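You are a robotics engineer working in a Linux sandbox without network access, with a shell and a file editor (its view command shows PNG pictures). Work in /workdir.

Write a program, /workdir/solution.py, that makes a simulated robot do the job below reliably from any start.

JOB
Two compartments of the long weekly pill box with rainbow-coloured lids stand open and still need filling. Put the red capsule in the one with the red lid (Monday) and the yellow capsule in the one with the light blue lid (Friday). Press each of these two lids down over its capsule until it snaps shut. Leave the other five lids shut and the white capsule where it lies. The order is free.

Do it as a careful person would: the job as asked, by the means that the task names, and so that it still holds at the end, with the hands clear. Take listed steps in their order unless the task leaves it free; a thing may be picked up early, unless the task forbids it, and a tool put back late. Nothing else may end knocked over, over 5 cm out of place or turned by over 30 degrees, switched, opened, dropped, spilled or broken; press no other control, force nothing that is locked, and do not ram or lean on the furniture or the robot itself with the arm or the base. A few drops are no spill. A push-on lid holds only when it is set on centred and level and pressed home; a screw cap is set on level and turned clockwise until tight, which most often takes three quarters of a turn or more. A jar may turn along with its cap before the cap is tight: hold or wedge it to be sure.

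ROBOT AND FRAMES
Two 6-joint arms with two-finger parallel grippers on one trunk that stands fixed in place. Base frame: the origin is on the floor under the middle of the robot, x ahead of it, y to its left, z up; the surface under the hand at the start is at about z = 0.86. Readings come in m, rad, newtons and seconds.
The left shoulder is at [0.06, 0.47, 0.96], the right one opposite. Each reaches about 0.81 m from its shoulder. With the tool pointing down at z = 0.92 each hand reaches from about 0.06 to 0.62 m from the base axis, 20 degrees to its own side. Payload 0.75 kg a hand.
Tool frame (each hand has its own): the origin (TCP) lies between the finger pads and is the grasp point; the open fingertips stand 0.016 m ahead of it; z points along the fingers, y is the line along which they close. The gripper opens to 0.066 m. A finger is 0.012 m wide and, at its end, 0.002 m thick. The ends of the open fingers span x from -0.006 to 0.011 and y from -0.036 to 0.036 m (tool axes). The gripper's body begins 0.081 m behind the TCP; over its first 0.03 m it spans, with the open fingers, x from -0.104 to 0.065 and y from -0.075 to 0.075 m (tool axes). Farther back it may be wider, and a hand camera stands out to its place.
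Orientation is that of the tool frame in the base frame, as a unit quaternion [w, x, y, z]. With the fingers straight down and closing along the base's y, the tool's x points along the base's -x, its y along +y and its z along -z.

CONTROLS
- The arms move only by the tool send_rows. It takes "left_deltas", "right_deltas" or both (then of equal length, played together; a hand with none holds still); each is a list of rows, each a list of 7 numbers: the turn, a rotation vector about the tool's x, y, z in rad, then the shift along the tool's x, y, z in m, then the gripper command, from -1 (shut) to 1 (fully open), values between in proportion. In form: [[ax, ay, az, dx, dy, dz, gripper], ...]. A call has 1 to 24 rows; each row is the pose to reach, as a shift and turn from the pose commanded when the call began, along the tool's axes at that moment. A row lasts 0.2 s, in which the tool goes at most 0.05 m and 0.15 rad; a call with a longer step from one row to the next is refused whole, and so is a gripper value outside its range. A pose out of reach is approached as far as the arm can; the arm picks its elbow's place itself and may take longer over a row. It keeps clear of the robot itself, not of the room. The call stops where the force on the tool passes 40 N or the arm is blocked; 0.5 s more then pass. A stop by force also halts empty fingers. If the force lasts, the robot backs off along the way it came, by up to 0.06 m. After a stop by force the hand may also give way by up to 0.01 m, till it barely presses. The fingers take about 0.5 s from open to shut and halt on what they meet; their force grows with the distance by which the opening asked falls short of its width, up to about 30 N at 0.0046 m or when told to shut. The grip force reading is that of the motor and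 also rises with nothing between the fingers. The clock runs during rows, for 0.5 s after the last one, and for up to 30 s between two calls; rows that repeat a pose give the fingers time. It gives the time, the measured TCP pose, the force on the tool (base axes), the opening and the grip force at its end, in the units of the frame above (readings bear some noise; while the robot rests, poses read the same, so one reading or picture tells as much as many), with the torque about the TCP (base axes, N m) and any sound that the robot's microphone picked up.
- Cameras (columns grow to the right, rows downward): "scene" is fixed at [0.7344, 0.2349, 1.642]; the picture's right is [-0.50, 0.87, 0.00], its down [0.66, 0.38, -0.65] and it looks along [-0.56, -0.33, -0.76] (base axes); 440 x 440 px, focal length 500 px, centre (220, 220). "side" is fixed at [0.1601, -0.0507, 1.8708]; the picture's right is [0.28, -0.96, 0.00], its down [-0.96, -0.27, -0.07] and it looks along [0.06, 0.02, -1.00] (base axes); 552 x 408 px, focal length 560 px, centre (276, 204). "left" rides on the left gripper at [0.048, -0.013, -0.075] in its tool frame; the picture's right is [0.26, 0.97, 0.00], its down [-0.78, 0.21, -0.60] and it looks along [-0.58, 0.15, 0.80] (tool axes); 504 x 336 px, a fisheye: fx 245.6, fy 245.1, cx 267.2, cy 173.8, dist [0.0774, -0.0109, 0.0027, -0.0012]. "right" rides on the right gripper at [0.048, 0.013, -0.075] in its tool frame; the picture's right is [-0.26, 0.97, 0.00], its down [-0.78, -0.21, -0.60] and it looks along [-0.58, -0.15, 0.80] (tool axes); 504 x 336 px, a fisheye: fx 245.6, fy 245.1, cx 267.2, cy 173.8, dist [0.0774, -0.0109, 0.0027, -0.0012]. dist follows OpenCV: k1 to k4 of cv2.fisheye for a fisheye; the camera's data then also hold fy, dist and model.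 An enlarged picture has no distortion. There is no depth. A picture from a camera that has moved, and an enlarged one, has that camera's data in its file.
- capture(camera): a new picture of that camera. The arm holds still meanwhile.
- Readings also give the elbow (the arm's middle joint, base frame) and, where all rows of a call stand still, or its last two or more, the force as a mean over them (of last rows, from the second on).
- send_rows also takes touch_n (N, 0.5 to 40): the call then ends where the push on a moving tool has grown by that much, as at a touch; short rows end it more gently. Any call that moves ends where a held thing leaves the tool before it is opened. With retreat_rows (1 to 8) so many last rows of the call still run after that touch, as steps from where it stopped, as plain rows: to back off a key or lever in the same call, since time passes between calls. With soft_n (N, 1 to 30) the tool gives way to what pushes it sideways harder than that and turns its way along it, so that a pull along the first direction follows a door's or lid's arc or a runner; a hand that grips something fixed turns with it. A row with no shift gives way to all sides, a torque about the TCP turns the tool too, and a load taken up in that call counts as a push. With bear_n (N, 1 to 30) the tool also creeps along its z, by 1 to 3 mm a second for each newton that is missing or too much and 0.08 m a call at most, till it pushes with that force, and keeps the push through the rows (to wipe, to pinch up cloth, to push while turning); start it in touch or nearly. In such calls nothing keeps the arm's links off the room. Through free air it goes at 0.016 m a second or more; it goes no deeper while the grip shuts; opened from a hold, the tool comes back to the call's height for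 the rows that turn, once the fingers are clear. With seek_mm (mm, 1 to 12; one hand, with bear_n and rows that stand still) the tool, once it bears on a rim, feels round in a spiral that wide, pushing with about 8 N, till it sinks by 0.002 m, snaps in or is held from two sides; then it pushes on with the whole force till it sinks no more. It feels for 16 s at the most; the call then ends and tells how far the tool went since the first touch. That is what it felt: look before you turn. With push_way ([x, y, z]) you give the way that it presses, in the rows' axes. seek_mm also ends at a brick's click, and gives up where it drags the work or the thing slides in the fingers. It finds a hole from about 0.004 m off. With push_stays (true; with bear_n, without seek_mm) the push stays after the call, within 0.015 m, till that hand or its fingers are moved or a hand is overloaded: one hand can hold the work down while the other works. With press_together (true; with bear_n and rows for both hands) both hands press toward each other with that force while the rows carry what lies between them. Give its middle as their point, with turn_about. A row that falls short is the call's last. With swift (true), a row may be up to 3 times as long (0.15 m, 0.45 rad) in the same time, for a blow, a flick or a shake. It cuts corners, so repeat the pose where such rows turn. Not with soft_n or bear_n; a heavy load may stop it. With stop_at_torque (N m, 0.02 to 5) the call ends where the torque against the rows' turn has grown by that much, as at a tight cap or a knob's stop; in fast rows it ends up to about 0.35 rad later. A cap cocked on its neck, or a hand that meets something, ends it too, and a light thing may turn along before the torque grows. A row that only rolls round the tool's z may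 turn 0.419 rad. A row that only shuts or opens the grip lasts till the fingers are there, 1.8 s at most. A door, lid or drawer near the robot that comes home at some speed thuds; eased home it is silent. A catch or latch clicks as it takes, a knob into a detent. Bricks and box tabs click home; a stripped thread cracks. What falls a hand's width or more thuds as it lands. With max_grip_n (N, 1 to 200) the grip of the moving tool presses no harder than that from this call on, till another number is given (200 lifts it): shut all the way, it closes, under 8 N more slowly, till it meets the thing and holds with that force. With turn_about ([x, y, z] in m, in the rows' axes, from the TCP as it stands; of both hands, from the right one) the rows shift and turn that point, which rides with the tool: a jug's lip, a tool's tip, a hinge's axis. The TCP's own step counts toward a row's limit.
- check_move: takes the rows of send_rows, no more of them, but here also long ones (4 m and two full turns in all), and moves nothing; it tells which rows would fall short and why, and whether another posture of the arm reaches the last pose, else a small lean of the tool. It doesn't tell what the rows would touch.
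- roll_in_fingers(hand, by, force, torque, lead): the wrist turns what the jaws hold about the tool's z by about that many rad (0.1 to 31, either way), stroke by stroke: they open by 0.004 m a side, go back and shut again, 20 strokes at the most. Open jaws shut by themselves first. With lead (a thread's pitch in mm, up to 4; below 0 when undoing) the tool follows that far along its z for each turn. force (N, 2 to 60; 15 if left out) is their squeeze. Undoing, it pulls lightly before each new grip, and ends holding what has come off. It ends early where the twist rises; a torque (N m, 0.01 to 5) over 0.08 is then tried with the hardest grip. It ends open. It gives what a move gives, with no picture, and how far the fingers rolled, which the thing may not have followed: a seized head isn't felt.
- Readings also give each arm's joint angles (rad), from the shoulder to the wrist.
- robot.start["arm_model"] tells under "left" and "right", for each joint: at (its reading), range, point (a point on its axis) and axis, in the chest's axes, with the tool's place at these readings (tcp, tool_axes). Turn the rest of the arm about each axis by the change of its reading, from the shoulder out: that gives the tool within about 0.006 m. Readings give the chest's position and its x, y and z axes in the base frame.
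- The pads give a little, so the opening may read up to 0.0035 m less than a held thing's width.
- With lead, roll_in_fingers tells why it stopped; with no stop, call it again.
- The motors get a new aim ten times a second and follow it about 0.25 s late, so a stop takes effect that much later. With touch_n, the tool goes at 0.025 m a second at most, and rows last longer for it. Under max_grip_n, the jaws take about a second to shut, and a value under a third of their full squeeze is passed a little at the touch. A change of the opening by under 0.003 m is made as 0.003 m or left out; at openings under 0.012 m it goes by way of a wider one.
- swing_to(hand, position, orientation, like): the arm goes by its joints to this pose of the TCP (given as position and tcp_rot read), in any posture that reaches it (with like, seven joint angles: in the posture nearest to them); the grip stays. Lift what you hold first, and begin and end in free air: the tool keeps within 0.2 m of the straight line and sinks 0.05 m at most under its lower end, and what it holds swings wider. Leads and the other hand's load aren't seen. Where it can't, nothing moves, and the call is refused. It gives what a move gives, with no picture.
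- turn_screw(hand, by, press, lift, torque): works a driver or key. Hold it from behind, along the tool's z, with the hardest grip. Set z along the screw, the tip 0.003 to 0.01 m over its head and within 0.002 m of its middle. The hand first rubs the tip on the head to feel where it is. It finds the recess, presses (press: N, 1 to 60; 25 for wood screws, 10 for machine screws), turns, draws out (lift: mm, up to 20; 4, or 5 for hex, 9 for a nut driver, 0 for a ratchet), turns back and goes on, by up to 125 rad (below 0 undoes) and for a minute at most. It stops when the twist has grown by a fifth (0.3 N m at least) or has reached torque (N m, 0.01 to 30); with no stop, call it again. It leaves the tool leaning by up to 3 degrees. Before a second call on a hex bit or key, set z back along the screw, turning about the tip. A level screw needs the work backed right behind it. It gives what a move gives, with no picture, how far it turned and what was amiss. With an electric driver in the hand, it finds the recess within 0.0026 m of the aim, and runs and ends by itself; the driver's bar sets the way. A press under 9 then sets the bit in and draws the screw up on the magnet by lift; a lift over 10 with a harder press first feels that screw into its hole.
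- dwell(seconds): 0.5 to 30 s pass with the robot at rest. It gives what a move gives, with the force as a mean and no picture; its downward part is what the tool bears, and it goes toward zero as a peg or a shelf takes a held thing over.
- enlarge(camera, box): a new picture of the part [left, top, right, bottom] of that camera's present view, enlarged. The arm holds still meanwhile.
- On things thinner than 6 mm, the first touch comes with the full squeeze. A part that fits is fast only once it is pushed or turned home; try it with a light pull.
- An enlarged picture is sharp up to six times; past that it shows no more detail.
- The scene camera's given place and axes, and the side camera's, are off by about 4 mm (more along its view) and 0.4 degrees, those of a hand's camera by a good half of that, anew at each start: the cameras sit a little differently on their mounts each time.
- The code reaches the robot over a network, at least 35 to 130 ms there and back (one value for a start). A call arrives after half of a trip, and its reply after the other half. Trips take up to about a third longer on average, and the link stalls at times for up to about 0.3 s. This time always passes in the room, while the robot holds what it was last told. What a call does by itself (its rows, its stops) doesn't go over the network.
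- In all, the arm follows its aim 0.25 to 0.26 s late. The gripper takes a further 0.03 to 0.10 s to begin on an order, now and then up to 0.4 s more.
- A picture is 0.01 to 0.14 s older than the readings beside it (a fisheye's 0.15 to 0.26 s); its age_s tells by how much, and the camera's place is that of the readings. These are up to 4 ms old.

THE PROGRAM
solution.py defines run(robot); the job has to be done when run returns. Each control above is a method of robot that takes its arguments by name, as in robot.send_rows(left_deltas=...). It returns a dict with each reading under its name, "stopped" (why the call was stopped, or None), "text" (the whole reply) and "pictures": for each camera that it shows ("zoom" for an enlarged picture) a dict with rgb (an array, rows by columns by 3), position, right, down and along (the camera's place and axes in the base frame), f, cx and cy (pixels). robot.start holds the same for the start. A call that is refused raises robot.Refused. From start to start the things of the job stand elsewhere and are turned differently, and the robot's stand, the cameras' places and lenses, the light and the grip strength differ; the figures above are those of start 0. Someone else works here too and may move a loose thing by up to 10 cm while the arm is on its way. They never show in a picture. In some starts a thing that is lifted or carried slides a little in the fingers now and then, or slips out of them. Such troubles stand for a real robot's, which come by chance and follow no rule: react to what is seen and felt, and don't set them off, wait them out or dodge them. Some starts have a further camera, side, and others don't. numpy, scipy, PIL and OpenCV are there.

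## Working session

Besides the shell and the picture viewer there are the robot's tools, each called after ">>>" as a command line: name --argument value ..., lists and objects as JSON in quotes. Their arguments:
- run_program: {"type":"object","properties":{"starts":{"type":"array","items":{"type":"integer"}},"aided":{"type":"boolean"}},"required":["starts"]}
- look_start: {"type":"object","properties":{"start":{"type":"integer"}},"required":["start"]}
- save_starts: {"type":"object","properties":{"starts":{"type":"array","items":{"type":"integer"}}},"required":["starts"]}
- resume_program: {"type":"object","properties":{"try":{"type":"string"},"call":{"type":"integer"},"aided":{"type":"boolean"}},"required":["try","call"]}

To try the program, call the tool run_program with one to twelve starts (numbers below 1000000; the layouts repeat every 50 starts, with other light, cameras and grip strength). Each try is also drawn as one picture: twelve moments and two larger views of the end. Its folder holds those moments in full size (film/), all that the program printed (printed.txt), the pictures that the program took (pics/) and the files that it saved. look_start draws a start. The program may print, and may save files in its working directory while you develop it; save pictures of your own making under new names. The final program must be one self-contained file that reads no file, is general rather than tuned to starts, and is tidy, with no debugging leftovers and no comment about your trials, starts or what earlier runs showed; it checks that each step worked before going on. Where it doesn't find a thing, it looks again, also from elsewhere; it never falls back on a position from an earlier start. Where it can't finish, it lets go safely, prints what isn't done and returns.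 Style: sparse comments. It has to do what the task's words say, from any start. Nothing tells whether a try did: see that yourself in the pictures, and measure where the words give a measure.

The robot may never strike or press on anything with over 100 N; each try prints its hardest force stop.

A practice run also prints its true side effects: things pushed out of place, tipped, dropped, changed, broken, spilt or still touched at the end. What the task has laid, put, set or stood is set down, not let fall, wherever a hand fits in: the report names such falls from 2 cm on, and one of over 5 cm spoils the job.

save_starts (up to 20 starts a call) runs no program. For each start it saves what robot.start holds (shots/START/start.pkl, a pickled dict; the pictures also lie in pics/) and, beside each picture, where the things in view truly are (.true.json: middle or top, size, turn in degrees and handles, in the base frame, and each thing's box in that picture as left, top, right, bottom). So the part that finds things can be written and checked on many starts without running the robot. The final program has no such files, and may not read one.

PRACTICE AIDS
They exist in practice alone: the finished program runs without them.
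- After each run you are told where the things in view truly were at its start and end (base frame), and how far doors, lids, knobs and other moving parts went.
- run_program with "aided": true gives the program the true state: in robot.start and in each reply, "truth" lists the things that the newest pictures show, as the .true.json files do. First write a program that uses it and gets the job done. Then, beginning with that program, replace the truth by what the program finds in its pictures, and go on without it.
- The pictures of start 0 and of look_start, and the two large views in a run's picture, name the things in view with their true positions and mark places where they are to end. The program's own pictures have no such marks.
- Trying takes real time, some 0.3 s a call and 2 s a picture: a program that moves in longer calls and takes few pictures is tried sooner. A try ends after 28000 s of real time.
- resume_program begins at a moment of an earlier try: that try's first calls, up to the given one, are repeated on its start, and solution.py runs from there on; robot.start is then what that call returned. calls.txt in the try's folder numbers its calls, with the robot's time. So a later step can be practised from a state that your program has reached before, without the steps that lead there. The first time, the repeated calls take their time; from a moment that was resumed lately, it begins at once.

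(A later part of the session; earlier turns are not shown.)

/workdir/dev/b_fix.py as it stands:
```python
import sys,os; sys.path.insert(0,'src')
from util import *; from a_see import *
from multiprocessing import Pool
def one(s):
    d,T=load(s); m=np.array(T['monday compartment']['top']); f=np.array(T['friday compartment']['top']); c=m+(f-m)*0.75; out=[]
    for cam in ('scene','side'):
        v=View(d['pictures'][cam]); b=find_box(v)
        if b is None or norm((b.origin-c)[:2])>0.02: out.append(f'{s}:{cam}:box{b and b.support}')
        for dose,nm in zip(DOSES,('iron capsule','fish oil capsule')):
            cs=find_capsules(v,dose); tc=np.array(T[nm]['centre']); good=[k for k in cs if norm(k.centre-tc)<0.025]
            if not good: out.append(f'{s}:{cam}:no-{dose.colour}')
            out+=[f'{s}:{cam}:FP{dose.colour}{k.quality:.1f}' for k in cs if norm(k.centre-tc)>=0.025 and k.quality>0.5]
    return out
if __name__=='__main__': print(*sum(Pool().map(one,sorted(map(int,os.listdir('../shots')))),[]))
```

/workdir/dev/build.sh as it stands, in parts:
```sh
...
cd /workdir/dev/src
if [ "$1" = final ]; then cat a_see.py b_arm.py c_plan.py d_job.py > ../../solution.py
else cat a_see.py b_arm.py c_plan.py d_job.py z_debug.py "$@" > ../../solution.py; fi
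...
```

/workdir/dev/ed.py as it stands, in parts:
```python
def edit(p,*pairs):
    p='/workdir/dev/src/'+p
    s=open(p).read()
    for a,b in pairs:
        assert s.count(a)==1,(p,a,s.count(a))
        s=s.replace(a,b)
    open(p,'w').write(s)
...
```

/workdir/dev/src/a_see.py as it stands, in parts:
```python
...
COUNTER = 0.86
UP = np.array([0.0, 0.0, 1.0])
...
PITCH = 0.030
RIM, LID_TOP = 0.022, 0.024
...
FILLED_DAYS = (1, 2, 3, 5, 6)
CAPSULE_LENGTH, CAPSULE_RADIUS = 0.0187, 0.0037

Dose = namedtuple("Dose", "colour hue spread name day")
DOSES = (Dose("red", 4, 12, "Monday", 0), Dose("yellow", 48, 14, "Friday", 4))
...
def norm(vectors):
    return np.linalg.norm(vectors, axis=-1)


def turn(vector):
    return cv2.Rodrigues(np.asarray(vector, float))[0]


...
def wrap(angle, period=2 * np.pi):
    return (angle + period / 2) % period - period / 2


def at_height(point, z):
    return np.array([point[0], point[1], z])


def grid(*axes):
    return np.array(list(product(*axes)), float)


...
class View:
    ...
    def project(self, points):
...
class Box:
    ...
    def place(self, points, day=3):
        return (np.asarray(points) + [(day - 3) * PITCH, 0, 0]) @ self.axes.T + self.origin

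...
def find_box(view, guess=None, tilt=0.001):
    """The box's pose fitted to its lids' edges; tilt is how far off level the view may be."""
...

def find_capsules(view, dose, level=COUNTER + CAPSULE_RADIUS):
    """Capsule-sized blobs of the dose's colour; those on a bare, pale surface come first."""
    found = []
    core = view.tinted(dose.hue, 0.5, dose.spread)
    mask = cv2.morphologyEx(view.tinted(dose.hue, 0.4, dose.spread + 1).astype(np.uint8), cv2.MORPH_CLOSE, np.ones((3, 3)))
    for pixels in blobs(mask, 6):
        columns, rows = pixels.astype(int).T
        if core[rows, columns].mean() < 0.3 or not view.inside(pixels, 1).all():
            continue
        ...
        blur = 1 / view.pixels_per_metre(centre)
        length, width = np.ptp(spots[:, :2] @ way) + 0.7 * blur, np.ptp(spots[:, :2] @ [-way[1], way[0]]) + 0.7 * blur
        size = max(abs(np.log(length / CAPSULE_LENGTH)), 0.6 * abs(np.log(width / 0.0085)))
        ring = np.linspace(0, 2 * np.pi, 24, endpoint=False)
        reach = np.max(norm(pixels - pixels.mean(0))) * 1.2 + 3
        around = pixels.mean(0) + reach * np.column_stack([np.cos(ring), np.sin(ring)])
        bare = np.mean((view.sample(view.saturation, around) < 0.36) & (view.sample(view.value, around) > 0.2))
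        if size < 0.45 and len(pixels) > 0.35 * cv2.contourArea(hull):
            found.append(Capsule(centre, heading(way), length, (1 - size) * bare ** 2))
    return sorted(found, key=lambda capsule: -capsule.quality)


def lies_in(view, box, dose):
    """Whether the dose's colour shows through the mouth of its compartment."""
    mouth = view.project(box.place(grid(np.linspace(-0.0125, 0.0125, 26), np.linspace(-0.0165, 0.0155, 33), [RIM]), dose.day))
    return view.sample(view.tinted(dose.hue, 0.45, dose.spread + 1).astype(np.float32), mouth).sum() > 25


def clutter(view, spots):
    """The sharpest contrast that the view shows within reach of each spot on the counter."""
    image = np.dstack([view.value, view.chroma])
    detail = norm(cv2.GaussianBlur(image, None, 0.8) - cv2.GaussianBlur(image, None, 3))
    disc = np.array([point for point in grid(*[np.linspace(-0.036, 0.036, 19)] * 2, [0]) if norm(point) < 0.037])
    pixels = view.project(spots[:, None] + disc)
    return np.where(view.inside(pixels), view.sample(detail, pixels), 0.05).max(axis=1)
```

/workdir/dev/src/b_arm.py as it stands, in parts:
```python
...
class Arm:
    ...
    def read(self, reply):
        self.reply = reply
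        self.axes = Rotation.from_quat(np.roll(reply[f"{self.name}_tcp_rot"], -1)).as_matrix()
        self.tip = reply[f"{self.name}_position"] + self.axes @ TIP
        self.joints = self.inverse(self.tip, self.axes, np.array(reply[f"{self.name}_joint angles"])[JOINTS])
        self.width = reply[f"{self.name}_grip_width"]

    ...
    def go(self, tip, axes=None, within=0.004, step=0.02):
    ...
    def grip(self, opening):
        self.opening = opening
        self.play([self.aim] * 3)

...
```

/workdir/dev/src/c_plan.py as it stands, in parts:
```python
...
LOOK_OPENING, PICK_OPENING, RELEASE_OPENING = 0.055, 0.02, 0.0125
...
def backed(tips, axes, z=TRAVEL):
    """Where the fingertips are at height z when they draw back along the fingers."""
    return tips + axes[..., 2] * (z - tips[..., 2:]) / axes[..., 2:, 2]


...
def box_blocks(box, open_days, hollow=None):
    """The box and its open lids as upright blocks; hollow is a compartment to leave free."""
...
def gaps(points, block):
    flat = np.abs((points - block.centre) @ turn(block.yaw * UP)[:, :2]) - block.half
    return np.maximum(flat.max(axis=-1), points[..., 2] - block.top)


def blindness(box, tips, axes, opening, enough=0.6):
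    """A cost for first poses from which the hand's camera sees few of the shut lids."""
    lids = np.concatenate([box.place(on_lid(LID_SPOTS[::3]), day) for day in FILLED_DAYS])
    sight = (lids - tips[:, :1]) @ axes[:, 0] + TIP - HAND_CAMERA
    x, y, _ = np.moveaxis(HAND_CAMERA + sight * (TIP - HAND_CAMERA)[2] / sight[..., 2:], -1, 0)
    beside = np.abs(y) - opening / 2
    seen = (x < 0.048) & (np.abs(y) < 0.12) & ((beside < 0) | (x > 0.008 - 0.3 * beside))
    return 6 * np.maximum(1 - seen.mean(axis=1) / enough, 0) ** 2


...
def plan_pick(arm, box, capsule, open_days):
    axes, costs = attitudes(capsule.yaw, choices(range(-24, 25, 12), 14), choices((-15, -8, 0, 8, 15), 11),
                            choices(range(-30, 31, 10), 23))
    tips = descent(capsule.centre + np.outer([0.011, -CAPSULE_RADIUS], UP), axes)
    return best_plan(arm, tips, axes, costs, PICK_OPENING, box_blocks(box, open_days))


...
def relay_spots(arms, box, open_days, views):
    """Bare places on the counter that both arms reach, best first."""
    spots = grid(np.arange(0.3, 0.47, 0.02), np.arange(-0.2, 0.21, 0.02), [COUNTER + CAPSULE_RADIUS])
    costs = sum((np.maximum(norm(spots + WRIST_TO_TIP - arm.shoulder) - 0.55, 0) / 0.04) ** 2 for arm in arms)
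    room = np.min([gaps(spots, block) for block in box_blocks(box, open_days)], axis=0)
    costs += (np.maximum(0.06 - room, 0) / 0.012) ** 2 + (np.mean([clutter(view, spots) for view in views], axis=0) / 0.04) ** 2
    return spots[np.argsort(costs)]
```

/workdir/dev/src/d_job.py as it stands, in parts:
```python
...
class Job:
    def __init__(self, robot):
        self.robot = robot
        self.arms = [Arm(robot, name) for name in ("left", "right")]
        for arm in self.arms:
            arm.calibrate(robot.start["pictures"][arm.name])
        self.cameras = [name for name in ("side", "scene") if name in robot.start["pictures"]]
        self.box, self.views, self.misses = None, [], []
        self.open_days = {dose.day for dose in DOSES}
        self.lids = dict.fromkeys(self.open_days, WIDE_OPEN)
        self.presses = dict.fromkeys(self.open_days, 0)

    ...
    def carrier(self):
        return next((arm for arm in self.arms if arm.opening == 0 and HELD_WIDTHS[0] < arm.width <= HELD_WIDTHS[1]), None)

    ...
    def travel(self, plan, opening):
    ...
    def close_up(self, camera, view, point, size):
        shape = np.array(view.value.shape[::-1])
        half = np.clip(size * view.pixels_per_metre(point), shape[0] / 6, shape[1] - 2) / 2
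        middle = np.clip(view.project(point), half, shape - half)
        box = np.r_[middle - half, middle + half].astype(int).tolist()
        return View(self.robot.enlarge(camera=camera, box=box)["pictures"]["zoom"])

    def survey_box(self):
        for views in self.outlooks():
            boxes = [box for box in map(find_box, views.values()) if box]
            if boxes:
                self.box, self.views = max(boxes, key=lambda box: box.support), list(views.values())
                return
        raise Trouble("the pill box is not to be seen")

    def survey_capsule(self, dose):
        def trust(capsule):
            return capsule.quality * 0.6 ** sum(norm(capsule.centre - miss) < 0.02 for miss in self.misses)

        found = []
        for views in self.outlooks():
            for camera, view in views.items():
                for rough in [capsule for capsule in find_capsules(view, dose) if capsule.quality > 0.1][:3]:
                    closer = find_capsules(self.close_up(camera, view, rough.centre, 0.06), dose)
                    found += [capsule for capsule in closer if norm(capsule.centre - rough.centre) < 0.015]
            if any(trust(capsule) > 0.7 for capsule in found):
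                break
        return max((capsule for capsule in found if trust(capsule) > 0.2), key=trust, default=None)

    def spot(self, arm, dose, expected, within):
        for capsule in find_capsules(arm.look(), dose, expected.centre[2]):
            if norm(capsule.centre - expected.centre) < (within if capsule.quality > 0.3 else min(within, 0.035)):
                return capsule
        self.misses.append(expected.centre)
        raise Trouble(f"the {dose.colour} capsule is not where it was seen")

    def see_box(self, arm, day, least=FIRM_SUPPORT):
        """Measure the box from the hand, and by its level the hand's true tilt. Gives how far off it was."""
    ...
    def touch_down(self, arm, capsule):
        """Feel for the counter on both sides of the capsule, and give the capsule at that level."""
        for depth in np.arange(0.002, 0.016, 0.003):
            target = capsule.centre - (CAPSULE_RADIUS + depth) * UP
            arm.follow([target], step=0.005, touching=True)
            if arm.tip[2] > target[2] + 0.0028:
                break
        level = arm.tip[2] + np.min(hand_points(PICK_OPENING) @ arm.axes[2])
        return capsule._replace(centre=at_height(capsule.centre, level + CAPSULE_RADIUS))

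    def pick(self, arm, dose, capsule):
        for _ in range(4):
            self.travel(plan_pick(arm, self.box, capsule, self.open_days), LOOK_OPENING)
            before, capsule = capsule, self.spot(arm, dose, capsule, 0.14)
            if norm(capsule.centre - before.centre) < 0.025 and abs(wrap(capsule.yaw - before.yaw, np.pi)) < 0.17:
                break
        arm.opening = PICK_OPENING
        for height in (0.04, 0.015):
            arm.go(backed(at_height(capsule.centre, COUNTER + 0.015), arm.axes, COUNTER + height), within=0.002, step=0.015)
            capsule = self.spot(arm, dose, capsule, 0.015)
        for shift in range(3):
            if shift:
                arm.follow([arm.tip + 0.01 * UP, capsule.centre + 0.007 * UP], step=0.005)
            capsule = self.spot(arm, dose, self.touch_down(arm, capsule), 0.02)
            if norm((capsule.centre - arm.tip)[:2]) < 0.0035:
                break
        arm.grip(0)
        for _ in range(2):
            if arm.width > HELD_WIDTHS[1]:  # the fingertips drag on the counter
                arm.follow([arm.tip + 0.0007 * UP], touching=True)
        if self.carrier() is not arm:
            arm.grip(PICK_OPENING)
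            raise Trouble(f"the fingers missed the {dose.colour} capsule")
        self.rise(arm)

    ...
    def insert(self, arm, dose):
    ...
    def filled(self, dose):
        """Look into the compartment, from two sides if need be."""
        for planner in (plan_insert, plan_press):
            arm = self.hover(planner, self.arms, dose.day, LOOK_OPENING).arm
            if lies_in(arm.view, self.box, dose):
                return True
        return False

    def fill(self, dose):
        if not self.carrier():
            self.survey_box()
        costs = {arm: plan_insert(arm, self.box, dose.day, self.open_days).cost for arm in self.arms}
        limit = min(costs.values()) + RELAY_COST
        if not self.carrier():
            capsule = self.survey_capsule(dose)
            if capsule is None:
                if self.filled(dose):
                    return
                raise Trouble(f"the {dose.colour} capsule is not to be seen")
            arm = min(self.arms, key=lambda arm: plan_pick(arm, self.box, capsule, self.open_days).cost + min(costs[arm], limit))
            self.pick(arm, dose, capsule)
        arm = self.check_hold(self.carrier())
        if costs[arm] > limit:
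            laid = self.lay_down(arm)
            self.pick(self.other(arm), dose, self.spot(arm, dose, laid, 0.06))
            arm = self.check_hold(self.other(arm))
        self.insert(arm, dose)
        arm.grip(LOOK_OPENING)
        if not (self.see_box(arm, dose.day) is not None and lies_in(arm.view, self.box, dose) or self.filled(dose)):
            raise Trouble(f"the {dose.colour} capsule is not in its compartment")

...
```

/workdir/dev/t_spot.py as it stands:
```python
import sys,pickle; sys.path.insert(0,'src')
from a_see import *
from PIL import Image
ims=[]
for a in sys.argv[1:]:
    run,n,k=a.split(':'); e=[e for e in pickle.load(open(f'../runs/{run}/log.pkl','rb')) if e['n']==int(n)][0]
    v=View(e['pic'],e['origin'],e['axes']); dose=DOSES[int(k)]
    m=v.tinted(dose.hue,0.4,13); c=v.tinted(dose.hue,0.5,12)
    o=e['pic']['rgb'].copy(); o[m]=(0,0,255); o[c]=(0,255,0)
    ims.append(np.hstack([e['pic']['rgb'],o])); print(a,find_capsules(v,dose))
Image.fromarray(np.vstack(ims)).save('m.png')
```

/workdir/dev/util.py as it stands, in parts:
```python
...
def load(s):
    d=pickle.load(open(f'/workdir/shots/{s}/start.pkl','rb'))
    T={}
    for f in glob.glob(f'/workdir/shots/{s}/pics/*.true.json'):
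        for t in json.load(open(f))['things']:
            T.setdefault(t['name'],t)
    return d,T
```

>>> run_program --starts '[5001,20004,100026,200007,456729,777721]' --aided true

```text
start 5001: the program ran to its end; ended at 511 s after 333 calls; force stops 0; side effects: none; picture: runs/019_start5001/film.png
truly, at the start (base frame, m): iron capsule middle [0.496, 0.262, 0.864], turned -131.0 degrees; monday compartment top [0.481, -0.149, 0.863], turned 121.0 degrees; monday lid middle [0.452, -0.166, 0.904], turned to 120.0 degrees (shut 0.0, open 120.0); fish oil capsule middle [0.368, -0.252, 0.864], turned -75.0 degrees; friday compartment top [0.418, -0.046, 0.863], turned 121.0 degrees; friday lid middle [0.39, -0.064, 0.904], turned to 120.0 degrees (shut 0.0, open 120.0); sunday lid middle [0.39, 0.006, 0.884], turned to -0.0 degrees (shut 0.0, open 120.0); saturday lid middle [0.405, -0.019, 0.884], turned to -0.0 degrees (shut 0.0, open 120.0); thursday lid middle [0.437, -0.071, 0.884], turned to -0.0 degrees (shut 0.0, open 120.0); weekly pill box middle [0.434, -0.072, 0.871], turned 121.0 degrees; wednesday lid middle [0.452, -0.096, 0.884], turned to -0.0 degrees (shut 0.0, open 120.0); tuesday lid middle [0.468, -0.122, 0.884], turned to -0.0 degrees (shut 0.0, open 120.0); magnesium capsule middle [0.39, -0.3, 0.864], turned -90.0 degrees; water jug middle [0.62, 0.08, 0.932], turned 110.0 degrees; heated hair roller middle [0.585, 0.285, 0.891], turned -90.0 degrees; silver bangle middle [0.565, -0.28, 0.864], turned -90.0 degrees
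truly, at the end (base frame, m): monday compartment top [0.467, -0.142, 0.863], turned 122.0 degrees; monday lid middle [0.469, -0.141, 0.884], turned to -0.0 degrees (shut 0.0, open 120.0); fish oil capsule middle [0.409, -0.042, 0.867], turned 172.0 degrees; friday compartment top [0.404, -0.04, 0.863], turned 122.0 degrees; friday lid middle [0.407, -0.039, 0.884], turned to -0.0 degrees (shut 0.0, open 120.0); magnesium capsule middle [0.39, -0.3, 0.864], turned -90.0 degrees; gel brush middle [0.555, -0.482, 0.865], turned -86.0 degrees; wax pot middle [0.582, 0.5, 0.889], turned -90.0 degrees; electric nail file middle [0.581, -0.652, 0.87], turned 70.0 degrees; press-on nail stand middle [0.62, -0.42, 0.87], turned -96.0 degrees; silver bangle middle [0.565, -0.28, 0.864], turned -90.0 degrees; heated hair roller middle [0.585, 0.285, 0.891], turned -90.0 degrees
truly, parts that move: monday lid turns from 0 (shut) to 120 (open) degrees: 120 at the start, -0 to 120 on the way, -0 at the end; friday lid turns from 0 (shut) to 120 (open) degrees: 120 at the start, -0 to 120 on the way, -0 at the end; sunday lid turns from 0 (shut) to 120 (open) degrees: -0 at the start, -0 to -0 on the way, -0 at the end; saturday lid turns from 0 (shut) to 120 (open) degrees: -0 at the start, -0 to -0 on the way, -0 at the end; thursday lid turns from 0 (shut) to 120 (open) degrees: -0 at the start, -0 to -0 on the way, -0 at the end; wednesday lid turns from 0 (shut) to 120 (open) degrees: -0 at the start, -0 to -0 on the way, -0 at the end; tuesday lid turns from 0 (shut) to 120 (open) degrees: -0 at the start, -0 to -0 on the way, -0 at the end; roller set switch turns from -8 (shut) to 8 (open) degrees: -8 at the start, -8 to -8 on the way, -8 at the end
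faults ['above4', 'boxin4', 'boxlid4', 'cap4']
Setback: injected slip.
Setback: the yellow capsule is not where it was seen.
Setback: the right hand is held up.
Setback: the right hand is held up.
Setback: the yellow capsule is not where it was seen.
Setback: the yellow capsule is not where it was seen.

start 20004: the program ran to its end; ended at 250 s after 165 calls; force stops 0; side effects: none; picture: runs/019_start20004/film.png
truly, at the start (base frame, m): iron capsule middle [0.353, 0.069, 0.864], turned -147.0 degrees; monday compartment top [0.385, -0.088, 0.863], turned 145.0 degrees; monday lid middle [0.366, -0.115, 0.904], turned to 120.0 degrees (shut 0.0, open 120.0); fish oil capsule middle [0.425, -0.189, 0.864], turned -24.0 degrees; friday compartment top [0.286, -0.02, 0.863], turned 145.0 degrees; friday lid middle [0.267, -0.047, 0.904], turned to 120.0 degrees (shut 0.0, open 120.0); sunday lid middle [0.239, 0.016, 0.884], turned to -0.0 degrees (shut 0.0, open 120.0); saturday lid middle [0.263, -0.001, 0.884], turned to -0.0 degrees (shut 0.0, open 120.0); magnesium capsule middle [0.34, -0.25, 0.864], turned -90.0 degrees; thursday lid middle [0.313, -0.035, 0.884], turned to -0.0 degrees (shut 0.0, open 120.0); wednesday lid middle [0.337, -0.052, 0.884], turned to -0.0 degrees (shut 0.0, open 120.0); weekly pill box middle [0.311, -0.037, 0.871], turned 145.0 degrees; tuesday lid middle [0.362, -0.069, 0.884], turned to -0.0 degrees (shut 0.0, open 120.0); silver bangle middle [0.515, -0.23, 0.864], turned -90.0 degrees; gel brush middle [0.505, -0.432, 0.865], turned -86.0 degrees; press-on nail stand middle [0.57, -0.37, 0.87], turned -96.0 degrees
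truly, at the end (base frame, m): monday compartment top [0.386, -0.09, 0.863], turned 146.0 degrees; monday lid middle [0.388, -0.088, 0.884], turned to -0.0 degrees (shut 0.0, open 120.0); fish oil capsule middle [0.289, -0.022, 0.867], turned -148.0 degrees; friday compartment top [0.286, -0.024, 0.863], turned 146.0 degrees; friday lid middle [0.288, -0.021, 0.884], turned to -0.0 degrees (shut 0.0, open 120.0); magnesium capsule middle [0.34, -0.25, 0.864], turned -90.0 degrees; gel brush middle [0.505, -0.432, 0.865], turned -86.0 degrees; heated hair roller middle [0.535, 0.335, 0.891], turned -90.0 degrees; heated hair roller middle [0.58, 0.38, 0.891], turned -90.0 degrees; press-on nail stand middle [0.57, -0.37, 0.87], turned -96.0 degrees; right top bench drawer middle [0.387, -0.567, 0.703], slid to 0.0 (shut 0.0, open 0.36); silver bangle middle [0.515, -0.23, 0.864], turned -90.0 degrees; heated hair roller middle [0.59, 0.3, 0.891], turned -90.0 degrees
truly, parts that move: monday lid turns from 0 (shut) to 120 (open) degrees: 120 at the start, -0 to 120 on the way, -0 at the end; friday lid turns from 0 (shut) to 120 (open) degrees: 120 at the start, -0 to 120 on the way, -0 at the end; sunday lid turns from 0 (shut) to 120 (open) degrees: -0 at the start, -0 to -0 on the way, -0 at the end; saturday lid turns from 0 (shut) to 120 (open) degrees: -0 at the start, -0 to -0 on the way, -0 at the end; thursday lid turns from 0 (shut) to 120 (open) degrees: -0 at the start, -0 to -0 on the way, -0 at the end; wednesday lid turns from 0 (shut) to 120 (open) degrees: -0 at the start, -0 to -0 on the way, -0 at the end; tuesday lid turns from 0 (shut) to 120 (open) degrees: -0 at the start, -0 to -0 on the way, -0 at the end; right glasses arm turns from 0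 (shut) to 88 (open) degrees: -0 at the start, -0 to -0 on the way, -0 at the end
faults ['boxin4', 'boxlid4', 'cap4', 'way0']
Setback: injected slip.
Setback: the yellow capsule is not where it was seen.

start 100026: the program ran to its end; ended at 402 s after 290 calls; force stops 0; side effects: capsule on the floor; picture: runs/019_start100026/film.png
truly, at the start (base frame, m): iron capsule middle [0.417, 0.118, 0.864], turned 117.0 degrees; monday compartment top [0.334, -0.161, 0.863], turned 69.0 degrees; monday lid middle [0.303, -0.149, 0.904], turned to 120.0 degrees (shut 0.0, open 120.0); fish oil capsule middle [0.401, -0.276, 0.864], turned -81.0 degrees; friday compartment top [0.377, -0.049, 0.863], turned 69.0 degrees; friday lid middle [0.346, -0.037, 0.904], turned to 120.0 degrees (shut 0.0, open 120.0); saturday lid middle [0.39, -0.022, 0.884], turned to -0.0 degrees (shut 0.0, open 120.0); sunday lid middle [0.401, 0.006, 0.884], turned to -0.0 degrees (shut 0.0, open 120.0); thursday lid middle [0.369, -0.078, 0.884], turned to -0.0 degrees (shut 0.0, open 120.0); wednesday lid middle [0.358, -0.106, 0.884], turned to -0.0 degrees (shut 0.0, open 120.0); weekly pill box middle [0.366, -0.077, 0.871], turned 69.0 degrees; tuesday lid middle [0.348, -0.134, 0.884], turned to -0.0 degrees (shut 0.0, open 120.0); magnesium capsule middle [0.34, -0.3, 0.864], turned -90.0 degrees; silver bangle middle [0.515, -0.28, 0.864], turned -90.0 degrees; water jug middle [0.57, 0.08, 0.932], turned 110.0 degrees; gel brush middle [0.505, -0.482, 0.865], turned -86.0 degrees
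truly, at the end (base frame, m): monday compartment top [0.331, -0.163, 0.863], turned 70.0 degrees; monday lid middle [0.3, -0.152, 0.904], turned to 120.0 degrees (shut 0.0, open 120.0); fish oil capsule middle [0.372, -0.052, 0.867], turned -37.0 degrees; friday compartment top [0.373, -0.051, 0.863], turned 70.0 degrees; friday lid middle [0.376, -0.052, 0.884], turned to -0.0 degrees (shut 0.0, open 120.0); magnesium capsule middle [0.34, -0.3, 0.864], turned -90.0 degrees; gel brush middle [0.505, -0.482, 0.865], turned -86.0 degrees; wax pot middle [0.532, 0.5, 0.889], turned -90.0 degrees; press-on nail stand middle [0.57, -0.42, 0.87], turned -96.0 degrees; electric nail file middle [0.531, -0.651, 0.87], turned 70.0 degrees; silver bangle middle [0.515, -0.28, 0.864], turned -90.0 degrees; open red gel pot middle [0.59, -0.52, 0.869], turned -90.0 degrees; heated hair roller middle [0.535, 0.285, 0.891], turned -90.0 degrees; tuesday lid middle [0.345, -0.136, 0.884], turned to -0.0 degrees (shut 0.0, open 120.0); wednesday lid middle [0.355, -0.108, 0.884], turned to -0.0 degrees (shut 0.0, open 120.0); face cloth middle [0.361, 0.849, 0.863], its own corners [[0.206, 1.008, 0.863], [0.203, 0.705, 0.863], [0.507, 0.697, 0.863], [0.509, 0.999, 0.866]], 100% lying open
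truly, parts that move: monday lid turns from 0 (shut) to 120 (open) degrees: 120 at the start, 120 to 120 on the way, 120 at the end; friday lid turns from 0 (shut) to 120 (open) degrees: 120 at the start, -0 to 120 on the way, -0 at the end; saturday lid turns from 0 (shut) to 120 (open) degrees: -0 at the start, -0 to -0 on the way, -0 at the end; sunday lid turns from 0 (shut) to 120 (open) degrees: -0 at the start, -0 to -0 on the way, -0 at the end; thursday lid turns from 0 (shut) to 120 (open) degrees: -0 at the start, -0 to -0 on the way, -0 at the end; wednesday lid turns from 0 (shut) to 120 (open) degrees: -0 at the start, -0 to -0 on the way, -0 at the end; tuesday lid turns from 0 (shut) to 120 (open) degrees: -0 at the start, -0 to -0 on the way, -0 at the end; left glasses arm turns from 0 (shut) to 88 (open) degrees: -0 at the start, -0 to -0 on the way, -0 at the end
Setback: the red capsule is not to be seen.
Setback: the red capsule is not to be seen.
Setback: the red capsule is not to be seen.
Setback: the red capsule is not to be seen.
Setback: the red capsule is not to be seen.
Setback: the red capsule is not to be seen.
Setback: the red capsule is not to be seen.
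Not done: the red capsule is not in Monday's compartment, and that lid is still open.

start 200007: the program ran to its end; ended at 483 s after 330 calls; force stops 1, the hardest at 41 N; side effects: none; picture: runs/019_start200007/film.png
truly, at the start (base frame, m): iron capsule middle [0.265, 0.173, 0.864], turned 158.0 degrees; monday compartment top [0.247, -0.151, 0.863], turned -6.0 degrees; monday lid middle [0.251, -0.118, 0.904], turned to 120.0 degrees (shut 0.0, open 120.0); fish oil capsule middle [0.469, -0.121, 0.864], turned -51.0 degrees; friday compartment top [0.367, -0.163, 0.863], turned -6.0 degrees; friday lid middle [0.37, -0.13, 0.904], turned to 120.0 degrees (shut 0.0, open 120.0); tuesday lid middle [0.277, -0.157, 0.884], turned to -0.0 degrees (shut 0.0, open 120.0); wednesday lid middle [0.307, -0.16, 0.884], turned to -0.0 degrees (shut 0.0, open 120.0); thursday lid middle [0.337, -0.163, 0.884], turned to -0.0 degrees (shut 0.0, open 120.0); weekly pill box middle [0.337, -0.16, 0.871], turned -6.0 degrees; saturday lid middle [0.396, -0.169, 0.884], turned to -0.0 degrees (shut 0.0, open 120.0); magnesium capsule middle [0.34, -0.3, 0.864], turned -90.0 degrees; sunday lid middle [0.426, -0.172, 0.884], turned to -0.0 degrees (shut 0.0, open 120.0); water jug middle [0.57, 0.08, 0.932], turned 110.0 degrees; silver bangle middle [0.515, -0.28, 0.864], turned -90.0 degrees; left glasses arm middle [0.565, -0.135, 0.869], turned to -0.0 degrees (shut 0.0, open 88.0)
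truly, at the end (base frame, m): iron capsule middle [0.272, -0.125, 0.867], turned 139.0 degrees; monday compartment top [0.279, -0.129, 0.863], turned -4.0 degrees; monday lid middle [0.281, -0.095, 0.904], turned to 120.0 degrees (shut 0.0, open 120.0); fish oil capsule middle [0.399, -0.137, 0.867], turned -116.0 degrees; friday compartment top [0.399, -0.136, 0.863], turned -4.0 degrees; friday lid middle [0.398, -0.139, 0.884], turned to -0.0 degrees (shut 0.0, open 120.0); magnesium capsule middle [0.34, -0.3, 0.864], turned -90.0 degrees; wax pot middle [0.532, 0.5, 0.889], turned -90.0 degrees; silver bangle middle [0.515, -0.28, 0.864], turned -90.0 degrees; tuesday lid middle [0.309, -0.133, 0.884], turned to -0.0 degrees (shut 0.0, open 120.0); heated hair roller middle [0.535, 0.285, 0.891], turned -90.0 degrees; wednesday lid middle [0.339, -0.135, 0.884], turned to -0.0 degrees (shut 0.0, open 120.0); thursday lid middle [0.369, -0.137, 0.884], turned to -0.0 degrees (shut 0.0, open 120.0); heated hair roller middle [0.58, 0.33, 0.891], turned -90.0 degrees; weekly pill box middle [0.369, -0.134, 0.871], turned -4.0 degrees; right top bench drawer middle [0.387, -0.617, 0.703], slid to 0.0 (shut 0.0, open 0.36)
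truly, parts that move: monday lid turns from 0 (shut) to 120 (open) degrees: 120 at the start, 120 to 120 on the way, 120 at the end; friday lid turns from 0 (shut) to 120 (open) degrees: 120 at the start, -0 to 120 on the way, -0 at the end; tuesday lid turns from 0 (shut) to 120 (open) degrees: -0 at the start, -0 to -0 on the way, -0 at the end; wednesday lid turns from 0 (shut) to 120 (open) degrees: -0 at the start, -0 to -0 on the way, -0 at the end; thursday lid turns from 0 (shut) to 120 (open) degrees: -0 at the start, -0 to -0 on the way, -0 at the end; saturday lid turns from 0 (shut) to 120 (open) degrees: -0 at the start, -0 to -0 on the way, -0 at the end; sunday lid turns from 0 (shut) to 120 (open) degrees: -0 at the start, -0 to -0 on the way, -0 at the end; left glasses arm turns from 0 (shut) to 88 (open) degrees: -0 at the start, -0 to -0 on the way, -0 at the end
Setback: injected slip.
Setback: the right hand is held up.
Setback: the right hand is held up.
Setback: the red capsule is not where it was seen.
Setback: stopped in row 3 (right hand): the force on the tool passed its limit at 41 N (the readings are from after the stop); the commanded pose is n
Setback: the right hand is held up.
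Setback: the red capsule is not where it was seen.
Not done: the red capsule is not in Monday's compartment, and that lid is still open.

start 456729: the program ran to its end; ended at 421 s after 325 calls; force stops 0; side effects: none; picture: runs/019_start456729/film.png
truly, at the start (base frame, m): iron capsule middle [0.302, 0.208, 0.864], turned 29.0 degrees; monday compartment top [0.443, -0.117, 0.863], turned 145.0 degrees; monday lid middle [0.424, -0.144, 0.904], turned to 120.0 degrees (shut 0.0, open 120.0); fish oil capsule middle [0.385, -0.214, 0.864], turned 49.0 degrees; friday compartment top [0.346, -0.048, 0.863], turned 145.0 degrees; friday lid middle [0.326, -0.075, 0.904], turned to 120.0 degrees (shut 0.0, open 120.0); sunday lid middle [0.298, -0.01, 0.884], turned to -0.0 degrees (shut 0.0, open 120.0); saturday lid middle [0.323, -0.028, 0.884], turned to -0.0 degrees (shut 0.0, open 120.0); thursday lid middle [0.372, -0.063, 0.884], turned to -0.0 degrees (shut 0.0, open 120.0); wednesday lid middle [0.396, -0.08, 0.884], turned to -0.0 degrees (shut 0.0, open 120.0); magnesium capsule middle [0.34, -0.25, 0.864], turned -90.0 degrees; tuesday lid middle [0.421, -0.097, 0.884], turned to -0.0 degrees (shut 0.0, open 120.0); weekly pill box middle [0.37, -0.065, 0.871], turned 145.0 degrees; silver bangle middle [0.515, -0.23, 0.864], turned -90.0 degrees; water jug middle [0.57, 0.13, 0.932], turned 110.0 degrees; right glasses arm middle [0.566, -0.093, 0.873], turned to -0.0 degrees (shut 0.0, open 88.0)
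truly, at the end (base frame, m): iron capsule middle [0.4, -0.063, 0.889], turned 85.0 degrees; monday compartment top [0.443, -0.119, 0.863], turned 144.0 degrees; monday lid middle [0.424, -0.146, 0.904], turned to 120.0 degrees (shut 0.0, open 120.0); fish oil capsule middle [0.347, -0.05, 0.867], turned 36.0 degrees; friday compartment top [0.346, -0.049, 0.863], turned 144.0 degrees; friday lid middle [0.347, -0.047, 0.884], turned to -0.0 degrees (shut 0.0, open 120.0); magnesium capsule middle [0.34, -0.25, 0.864], turned -90.0 degrees; gel brush middle [0.505, -0.432, 0.865], turned -86.0 degrees; wax pot middle [0.532, 0.55, 0.889], turned -90.0 degrees; heated hair roller middle [0.535, 0.335, 0.891], turned -90.0 degrees; press-on nail stand middle [0.57, -0.37, 0.87], turned -96.0 degrees; silver bangle middle [0.515, -0.23, 0.864], turned -90.0 degrees; heated hair roller middle [0.59, 0.3, 0.891], turned -90.0 degrees
truly, parts that move: monday lid turns from 0 (shut) to 120 (open) degrees: 120 at the start, 120 to 120 on the way, 120 at the end; friday lid turns from 0 (shut) to 120 (open) degrees: 120 at the start, -0 to 120 on the way, -0 at the end; sunday lid turns from 0 (shut) to 120 (open) degrees: -0 at the start, -0 to -0 on the way, -0 at the end; saturday lid turns from 0 (shut) to 120 (open) degrees: -0 at the start, -0 to -0 on the way, -0 at the end; thursday lid turns from 0 (shut) to 120 (open) degrees: -0 at the start, -0 to -0 on the way, -0 at the end; wednesday lid turns from 0 (shut) to 120 (open) degrees: -0 at the start, -0 to -0 on the way, -0 at the end; tuesday lid turns from 0 (shut) to 120 (open) degrees: -0 at the start, -0 to -0 on the way, -0 at the end; right glasses arm turns from 0 (shut) to 88 (open) degrees: -0 at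 the start, -0 to -0 on the way, -0 at the end
Setback: injected slip.
Setback: the red capsule is not to be seen.
Setback: the red capsule is not to be seen.
Setback: the red capsule is not to be seen.
Setback: the red capsule is not to be seen.
Setback: the red capsule is not to be seen.
Setback: the red capsule is not to be seen.
Not done: the red capsule is not in Monday's compartment, and that lid is still open.

start 777721: the program ran to its end; ended at 258 s after 167 calls; force stops 0; side effects: none; picture: runs/019_start777721/film.png
truly, at the start (base frame, m): iron capsule middle [0.294, 0.174, 0.864], turned -147.0 degrees; monday compartment top [0.395, -0.094, 0.863], turned -160.0 degrees; monday lid middle [0.407, -0.125, 0.904], turned to 120.0 degrees (shut 0.0, open 120.0); fish oil capsule middle [0.376, -0.324, 0.864], turned 99.0 degrees; friday compartment top [0.283, -0.135, 0.863], turned -160.0 degrees; friday lid middle [0.294, -0.167, 0.904], turned to 120.0 degrees (shut 0.0, open 120.0); wednesday lid middle [0.338, -0.112, 0.884], turned to -0.0 degrees (shut 0.0, open 120.0); thursday lid middle [0.31, -0.122, 0.884], turned to -0.0 degrees (shut 0.0, open 120.0); tuesday lid middle [0.366, -0.102, 0.884], turned to -0.0 degrees (shut 0.0, open 120.0); saturday lid middle [0.254, -0.143, 0.884], turned to -0.0 degrees (shut 0.0, open 120.0); weekly pill box middle [0.311, -0.125, 0.871], turned -160.0 degrees; sunday lid middle [0.225, -0.153, 0.884], turned to -0.0 degrees (shut 0.0, open 120.0); magnesium capsule middle [0.34, -0.3, 0.864], turned -90.0 degrees; water jug middle [0.57, 0.08, 0.932], turned 110.0 degrees; silver bangle middle [0.515, -0.28, 0.864], turned -90.0 degrees; left glasses arm middle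 [0.565, -0.135, 0.869], turned to -0.0 degrees (shut 0.0, open 88.0)
truly, at the end (base frame, m): iron capsule middle [0.394, -0.105, 0.867], turned -83.0 degrees; monday compartment top [0.394, -0.1, 0.863], turned -161.0 degrees; monday lid middle [0.393, -0.097, 0.884], turned to -0.0 degrees (shut 0.0, open 120.0); fish oil capsule middle [0.282, -0.14, 0.867], turned 112.0 degrees; friday compartment top [0.281, -0.14, 0.863], turned -161.0 degrees; friday lid middle [0.28, -0.137, 0.884], turned to -0.0 degrees (shut 0.0, open 120.0); magnesium capsule middle [0.34, -0.3, 0.864], turned -90.0 degrees; gel brush middle [0.505, -0.482, 0.865], turned -86.0 degrees; wax pot middle [0.532, 0.5, 0.889], turned -90.0 degrees; sunday lid middle [0.224, -0.157, 0.884], turned to -0.0 degrees (shut 0.0, open 120.0); saturday lid middle [0.252, -0.147, 0.884], turned to -0.0 degrees (shut 0.0, open 120.0); press-on nail stand middle [0.57, -0.42, 0.87], turned -96.0 degrees; silver bangle middle [0.515, -0.28, 0.864], turned -90.0 degrees; heated hair roller middle [0.535, 0.285, 0.891], turned -90.0 degrees; open red gel pot middle [0.59, -0.52, 0.869], turned -90.0 degrees; thursday lid middle [0.309, -0.127, 0.884], turned to -0.0 degrees (shut 0.0, open 120.0)
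truly, parts that move: monday lid turns from 0 (shut) to 120 (open) degrees: 120 at the start, -0 to 120 on the way, -0 at the end; friday lid turns from 0 (shut) to 120 (open) degrees: 120 at the start, -0 to 120 on the way, -0 at the end; wednesday lid turns from 0 (shut) to 120 (open) degrees: -0 at the start, -0 to -0 on the way, -0 at the end; thursday lid turns from 0 (shut) to 120 (open) degrees: -0 at the start, -0 to -0 on the way, -0 at the end; tuesday lid turns from 0 (shut) to 120 (open) degrees: -0 at the start, -0 to -0 on the way, -0 at the end; saturday lid turns from 0 (shut) to 120 (open) degrees: -0 at the start, -0 to -0 on the way, -0 at the end; sunday lid turns from 0 (shut) to 120 (open) degrees: -0 at the start, -0 to -0 on the way, -0 at the end; left glasses arm turns from 0 (shut) to 88 (open) degrees: -0 at the start, -0 to -0 on the way, -0 at the end
faults ['boxin4', 'boxlid4', 'cap0', 'way4']
Setback: injected slip.
```

```bash
cd /workdir/dev; for s in 200007 5001; do echo "=== $s"; grep -E "FAULT|Setback|== survey|done|plan |truth|spot \[|grip 0 " ../runs/019_start$s/trace.txt | sed -E 's/ +/ /g; s/\[ /[/g; s/rel \[[^]]*\]//' | awk '/FAULT (way|above)/{p=1} p' | cut -c1-120 | head -64; done
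```

```text
=== 200007
== FAULT above0
 plan 0.3 [84. 0. 0.]
 truth iron [242. -145. 957.] y-117.0 t19
#61 grip 0 w 0.0 f 0.0
Setback: injected slip.
 truth iron [243. -150. 867.] y139.0 t171
== survey red (array([245.1, -159. , 863.7]), 116, 0.77)
 plan 42.6 [-64. 15. -10.]
#87 spot [250.9 -153.3 863.7]  107 len 16.7 q 0.89
#89 spot [250.2 -154.2 863.7]  105 len 17.3 q 0.51
Setback: the right hand is held up.
 truth iron [245. -152. 867.] y139.0 t171 monlid 120.0 frilid 120.0
 truth week [338. -163. 871.] y-6.0 t0
== survey red (array([249.7, -159.7, 863.7]), 117, 0.89)
 plan 40.9 [-51. 15. -10.]
#117 spot [252.7 -155.1 863.7]  106 len 16.9 q 0.69
 plan 44.2 [-98. 8. 10.]
#119 spot [247.1 -154.4 863.7]  119 len 17.6 q 0.93
 plan 50.8 [-61. 15. 0.]
#121 spot [249.8 -154.8 863.7]  114 len 17.6 q 0.93
#123 spot [248.7 -154.6 863.7]  114 len 18.8 q 0.74
Setback: the right hand is held up.
 truth iron [246. -153. 867.] y140.0 t171 monlid 120.0 frilid 120.0
 truth week [340. -162. 871.] y-5.0 t0
== survey red (array([250.5, -160.3, 863.7]), 118, 0.89)
 plan 42.2 [-50. 15. -10.]
#149 spot [254.9 -154.9 863.7]  104 len 17.0 q 0.69
 plan 47.7 [92. -15. 20.]
#152 spot [253.1 -154.3 863.7]  111 len 17.8 q 0.94
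#154 spot [253.2 -154.1 863.7]  114 len 18.5 q 0.99
 truth iron [250. -150. 867.] y140.0 t170 monlid 120.0 frilid 120.0 week [344. -159. 871.] y-5.0 t1
#156 spot [258.1 -152.4 863.7]  111 len 15.8 q 0.28
 truth iron [253. -147. 868.] y140.0 t168 monlid 120.0 frilid 120.0 week [348. -155. 872.] y-4.0 t4
#158 spot [262.4 -149.2 865.9]  114 len 15.1 q 0.20
 truth iron [261. -140. 868.] y139.0 t170 monlid 120.0 frilid 120.0 week [356. -150. 872.] y-5.0 t2
Setback: the red capsule is not where it was seen.
 truth iron [261. -137. 867.] y138.0 t171 monlid 120.0 frilid 120.0 week [356. -149. 871.] y-6.0 t0
== survey red (array([266. , -145.4, 863.7]), 116, 0.98)
 plan 45.2 [-52. 15. -10.]
#189 spot [268.3 -141.2 863.7]  98 len 16.0 q 0.65
 plan 40.0 [86. -15. 0.]
#192 spot [267.7 -137.7 863.7]  105 len 17.2 q 0.63
#195 spot [267.9 -137.5 863.7]  106 len 17.9 q 0.35
Setback: stopped in row 3 (right hand): the force on the tool passed its limit at 41 N (the readings are from after the 
 truth iron [264. -135. 867.] y138.0 t171 monlid 120.0 frilid 120.0 week [360. -146. 871.] y-6.0 t0
== survey red (array([262.3, -170.7, 863.7]), 120, 0.89)
 plan 3.3 [108. 0. -30.]
#220 spot [258.2 -131.8 863.7]  142 len 17.3 q 0.82
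 plan 30.0 [-14. 15. 0.]
#223 spot [267.2 -138.7 863.7]  106 len 16.7 q 0.89
 plan 48.8 [94. -15. 0.]
#225 spot [271.5 -135.6 863.7]  108 len 17.3 q 0.85
#228 spot [270.7 -134.8 863.7]  104 len 18.5 q 0.32
Setback: the right hand is held up.
 truth iron [268. -131. 867.] y138.0 t171 monlid 120.0 frilid 120.0 week [364. -143. 871.] y-6.0 t0
== survey red (array([274. , -139.2, 863.7]), 116, 0.97)
 plan 43.9 [-52. 15. -10.]
#261 spot [276.5 -134.8 863.7]  97 len 15.8 q 0.70
 plan 40.3 [85. -15. 10.]
#265 spot [275.8 -132.4 863.7]  103 len 17.8 q 0.73
#267 spot [276. -132.4 863.7]  99 len 17.5 q 0.59
 truth iron [271. -131. 867.] y138.0 t171 monlid 120.0 frilid 120.0 week [367. -143. 871.] y-6.0 t0
#270 spot [279.8 -133.1 863.7]  97 len 15.5 q 0.01
 truth iron [273. -131. 867.] y137.0 t171 monlid 120.0 frilid 120.0 week [369. -143. 871.] y-6.0 t0
=== 5001
== FAULT above4
 plan 3.8 [-147. 0. 10.]
 truth fish [408. -50. 953.] y-163.0 t48
#101 grip 0 w 0.0 f 5.2
Setback: injected slip.
 truth fish [423. -44. 867.] y173.0 t9
== survey yellow (array([430.6, -56. , 863.7]), -167, 0.75)
 plan 86.3 [169. -15. 0.]
Setback: the yellow capsule is not where it was seen.
== survey yellow (array([430.8, -56. , 863.7]), -168, 0.82)
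 plan 85.6 [168. -15. 10.]
#161 spot [423.8 -45.3 863.7]  -162 len 17.4 q 0.52
 truth monlid -0.0 fish [422. -43. 867.] y173.0 t9 frilid 120.0 week [433. -67. 871.] y122.0 t0
#163 spot [421.8 -42.9 863.7]  -164 len 21.4 q 0.04
Setback: the right hand is held up.
 truth iron [475. -139. 867.] y24.0 t45 monlid -0.0 fish [416. -37. 867.] y172.0 t9 frilid 120.0
 truth week [426. -61. 871.] y121.0 t0
== survey yellow (array([423.7, -49. , 863.7]), -169, 0.91)
 plan 86.3 [167. -8. 10.]
#200 spot [417.6 -37.5 863.7]  -159 len 17.7 q 0.22
#205 spot [416.3 -37.5 863.7]  -166 len 20.8 q 0.01
Setback: the right hand is held up.
 truth monlid -0.0 fish [413. -40. 867.] y172.0 t9 frilid 120.0
 truth week [424. -64. 871.] y122.0 t0
 truth iron [473. -143. 867.] y25.0 t45
== survey yellow (array([420.5, -52.3, 863.7]), -168, 0.91)
 plan 86.4 [168. -8. 0.]
Setback: the yellow capsule is not where it was seen.
== survey yellow (array([420.5, -52.3, 863.7]), -168, 0.9)
 plan 86.4 [168. -8. 0.]
Setback: the yellow capsule is not where it was seen.
== survey yellow None
 plan 3.6 [-148. 0. 10.]
== FAULT boxlid4
 plan 2.3 [143. -30. -10.]
 plan 0.1 [143. -30. -10.]
 plan 2.5 [-60. 20. -20.]
 plan 2.2 [-56. 15. -20.]
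== done swing_lid 
 plan 1.3 [126. -10. 0.]
 truth monlid -0.0 fish [412. -40. 867.] y172.0 t9 frilid 87.1 week [423. -64. 871.] y122.0 t0
 plan 1.2 [120. -10. 0.]
== done press_lid 
```

```bash
cd /workdir/dev; python3 - <<'EOF'
from ed import *
edit('a_see.py',
("""CAPSULE_LENGTH, CAPSULE_RADIUS = 0.0187, 0.0037
""","""CAPSULE_LENGTH, CAPSULE_RADIUS = 0.0187, 0.0037
ON_COUNTER, ON_LIDS = COUNTER + CAPSULE_RADIUS, COUNTER + LID_TOP + CAPSULE_RADIUS
"""),
("def find_capsules(view, dose, level=COUNTER + CAPSULE_RADIUS):","def find_capsules(view, dose, level):"),
("(1 - size) * bare ** 2))","(1 - size) * (bare ** 2 if level < COUNTER + RIM else 0.7)))"),
('''def lies_in(view, box, dose):''','''def loose_capsules(view, dose, box, open_days):
    """Capsules that lie on the counter or on shut lids, and not inside the box."""
    def against(capsule, days, heights):
        corners = grid((-PITCH / 2, PITCH / 2), (-0.021, 0.02), heights)
        outlines = [cv2.convexHull(view.project(box.place(corners, day)).astype(np.float32)) for day in days]
        return any(cv2.pointPolygonTest(outline, view.project(capsule.centre).tolist(), False) >= 0 for outline in outlines)

    week = set(range(7))
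    low = [capsule for capsule in find_capsules(view, dose, ON_COUNTER) if not against(capsule, week, (0, RIM))]
    high = [capsule for capsule in find_capsules(view, dose, ON_LIDS) if against(capsule, week - open_days, [ON_LIDS - COUNTER])]
    return [capsule for capsule in low[:3] + high[:2] if capsule.quality > 0.1]


def lies_in(view, box, dose):'''))
edit('c_plan.py',("[COUNTER + CAPSULE_RADIUS])","[ON_COUNTER])"))
edit('d_job.py',
("""                for rough in [capsule for capsule in find_capsules(view, dose) if capsule.quality > 0.1][:3]:
                    closer = find_capsules(self.close_up(camera, view, rough.centre, 0.06), dose)
""","""                box = find_box(view, self.box, 0.001 if camera in self.cameras else 0.07) or self.box
                for rough in loose_capsules(view, dose, box, self.open_days):
                    closer = find_capsules(self.close_up(camera, view, rough.centre, 0.06), dose, rough.centre[2])
"""),
("self.box, self.views, self.misses = None, [], []","self.box, self.views, self.misses, self.taken = None, [], [], set()"),
("""            self.travel(plan_pick(arm, self.box, capsule, self.open_days), LOOK_OPENING)
            before, capsule = capsule, self.spot(arm, dose, capsule, 0.14)
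            if norm(capsule.centre - before.centre) < 0.025 and abs(wrap(capsule.yaw - before.yaw, np.pi)) < 0.17:
                break
        arm.opening = PICK_OPENING
        for height in (0.04, 0.015):
            arm.go(backed(at_height(capsule.centre, COUNTER + 0.015), arm.axes, COUNTER + height), within=0.002, step=0.015)
""","""            self.travel(plan_pick(arm, self.box, capsule, self.open_days), LOOK_OPENING)
            if room(self.box, self.open_days, capsule.centre) < 0.035:
                self.see_box(arm, dose.day)
            before, capsule = capsule, self.spot(arm, dose, capsule, 0.14)
            if norm(capsule.centre - before.centre) < 0.025 and abs(wrap(capsule.yaw - before.yaw, np.pi)) < 0.17:
                break
        arm.opening = PICK_OPENING
        for height in (0.036, 0.011):
            arm.go(backed(capsule.centre + 0.011 * UP, arm.axes, capsule.centre[2] + height), within=0.002, step=0.015)
"""),
("""        arm.grip(0)
        for _ in range(2):""","""        self.taken.add(dose)
        arm.grip(0)
        for _ in range(2):"""),
("""        if not self.carrier():
            self.survey_box()
        costs""","""        if not self.carrier():
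            self.survey_box()
            if dose in self.taken and self.filled(dose):
                return
        costs"""),
("""            if capsule is None:
                if self.filled(dose):
                    return
                raise""","""            if capsule is None:
                raise"""),
('"""Feel for the counter on both sides','"""Feel for the surface on both sides'),
("# the fingertips drag on the counter","# the fingertips drag on the surface"))
edit('c_plan.py',
("""    room = np.min([gaps(spots, block) for block in box_blocks(box, open_days)], axis=0)
    costs += (np.maximum(0.06 - room, 0) / 0.012) ** 2 + (np.mean([clutter(view, spots) for view in views], axis=0) / 0.04) ** 2
""","""    costs += (np.maximum(0.06 - room(box, open_days, spots), 0) / 0.012) ** 2
    costs += (np.mean([clutter(view, spots) for view in views], axis=0) / 0.04) ** 2
"""),
("""def blindness(""","""def room(box, open_days, points):
    return np.min([gaps(points, block) for block in box_blocks(box, open_days)], axis=0)


def blindness("""))
EOF
sed -i 's/find_capsules(v,dose)/find_capsules(v,dose,ON_COUNTER)/' t_see.py b_fix.py t_spot.py
grep -n -A4 "FAULT \(way\|above\)" ../runs/019_start456729/trace.txt | cut -c1-100; grep -n -B3 -m1 "injected slip" ../runs/019_start456729/trace.txt | cut -c1-100; cat > t_room.py <<'EOF'
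import sys,os; sys.path.insert(0,'src')
from util import *
exec(''.join(open(f'src/{f}.py').read() for f in ('a_see','b_arm','c_plan')))
out=[]
for s in range(40):
    d,T=load(s); m=np.array(T['monday compartment']['top']); f=np.array(T['friday compartment']['top']); c=m+(f-m)*0.75; yaw=np.radians(T['monday compartment']['yaw'])
    b=Box(at_height(c,COUNTER),turn(yaw*UP))
    out+=[round(1000*float(room(b,{0,4},np.array(T[n]['centre'])))) for n in ('iron capsule','fish oil capsule')]
print(sorted(out)[:30])
EOF
python3 t_room.py
```

```text
71:== FAULT way0
72-#55 t80.2 r to [387.9 -55.5 953.9] err [-0.5  1.4  2.2] F [13.0, 16.5, 2.2] w 0.007
73-#56 grip 0.014 w 0.014 f 0.1
74-#57 grip 0 w 0.0 f 3.7
75-Setback: injected slip.
72-#55 t80.2 r to [387.9 -55.5 953.9] err [-0.5  1.4  2.2] F [13.0, 16.5, 2.2] w 0.007
73-#56 grip 0.014 w 0.014 f 0.1
74-#57 grip 0 w 0.0 f 3.7
75:Setback: injected slip.
[22, 22, 30, 31, 32, 35, 37, 40, 41, 45, 53, 58, 63, 66, 67, 68, 71, 71, 72, 75, 75, 78, 79, 82, 85, 86, 86, 87, 94, 102]
```

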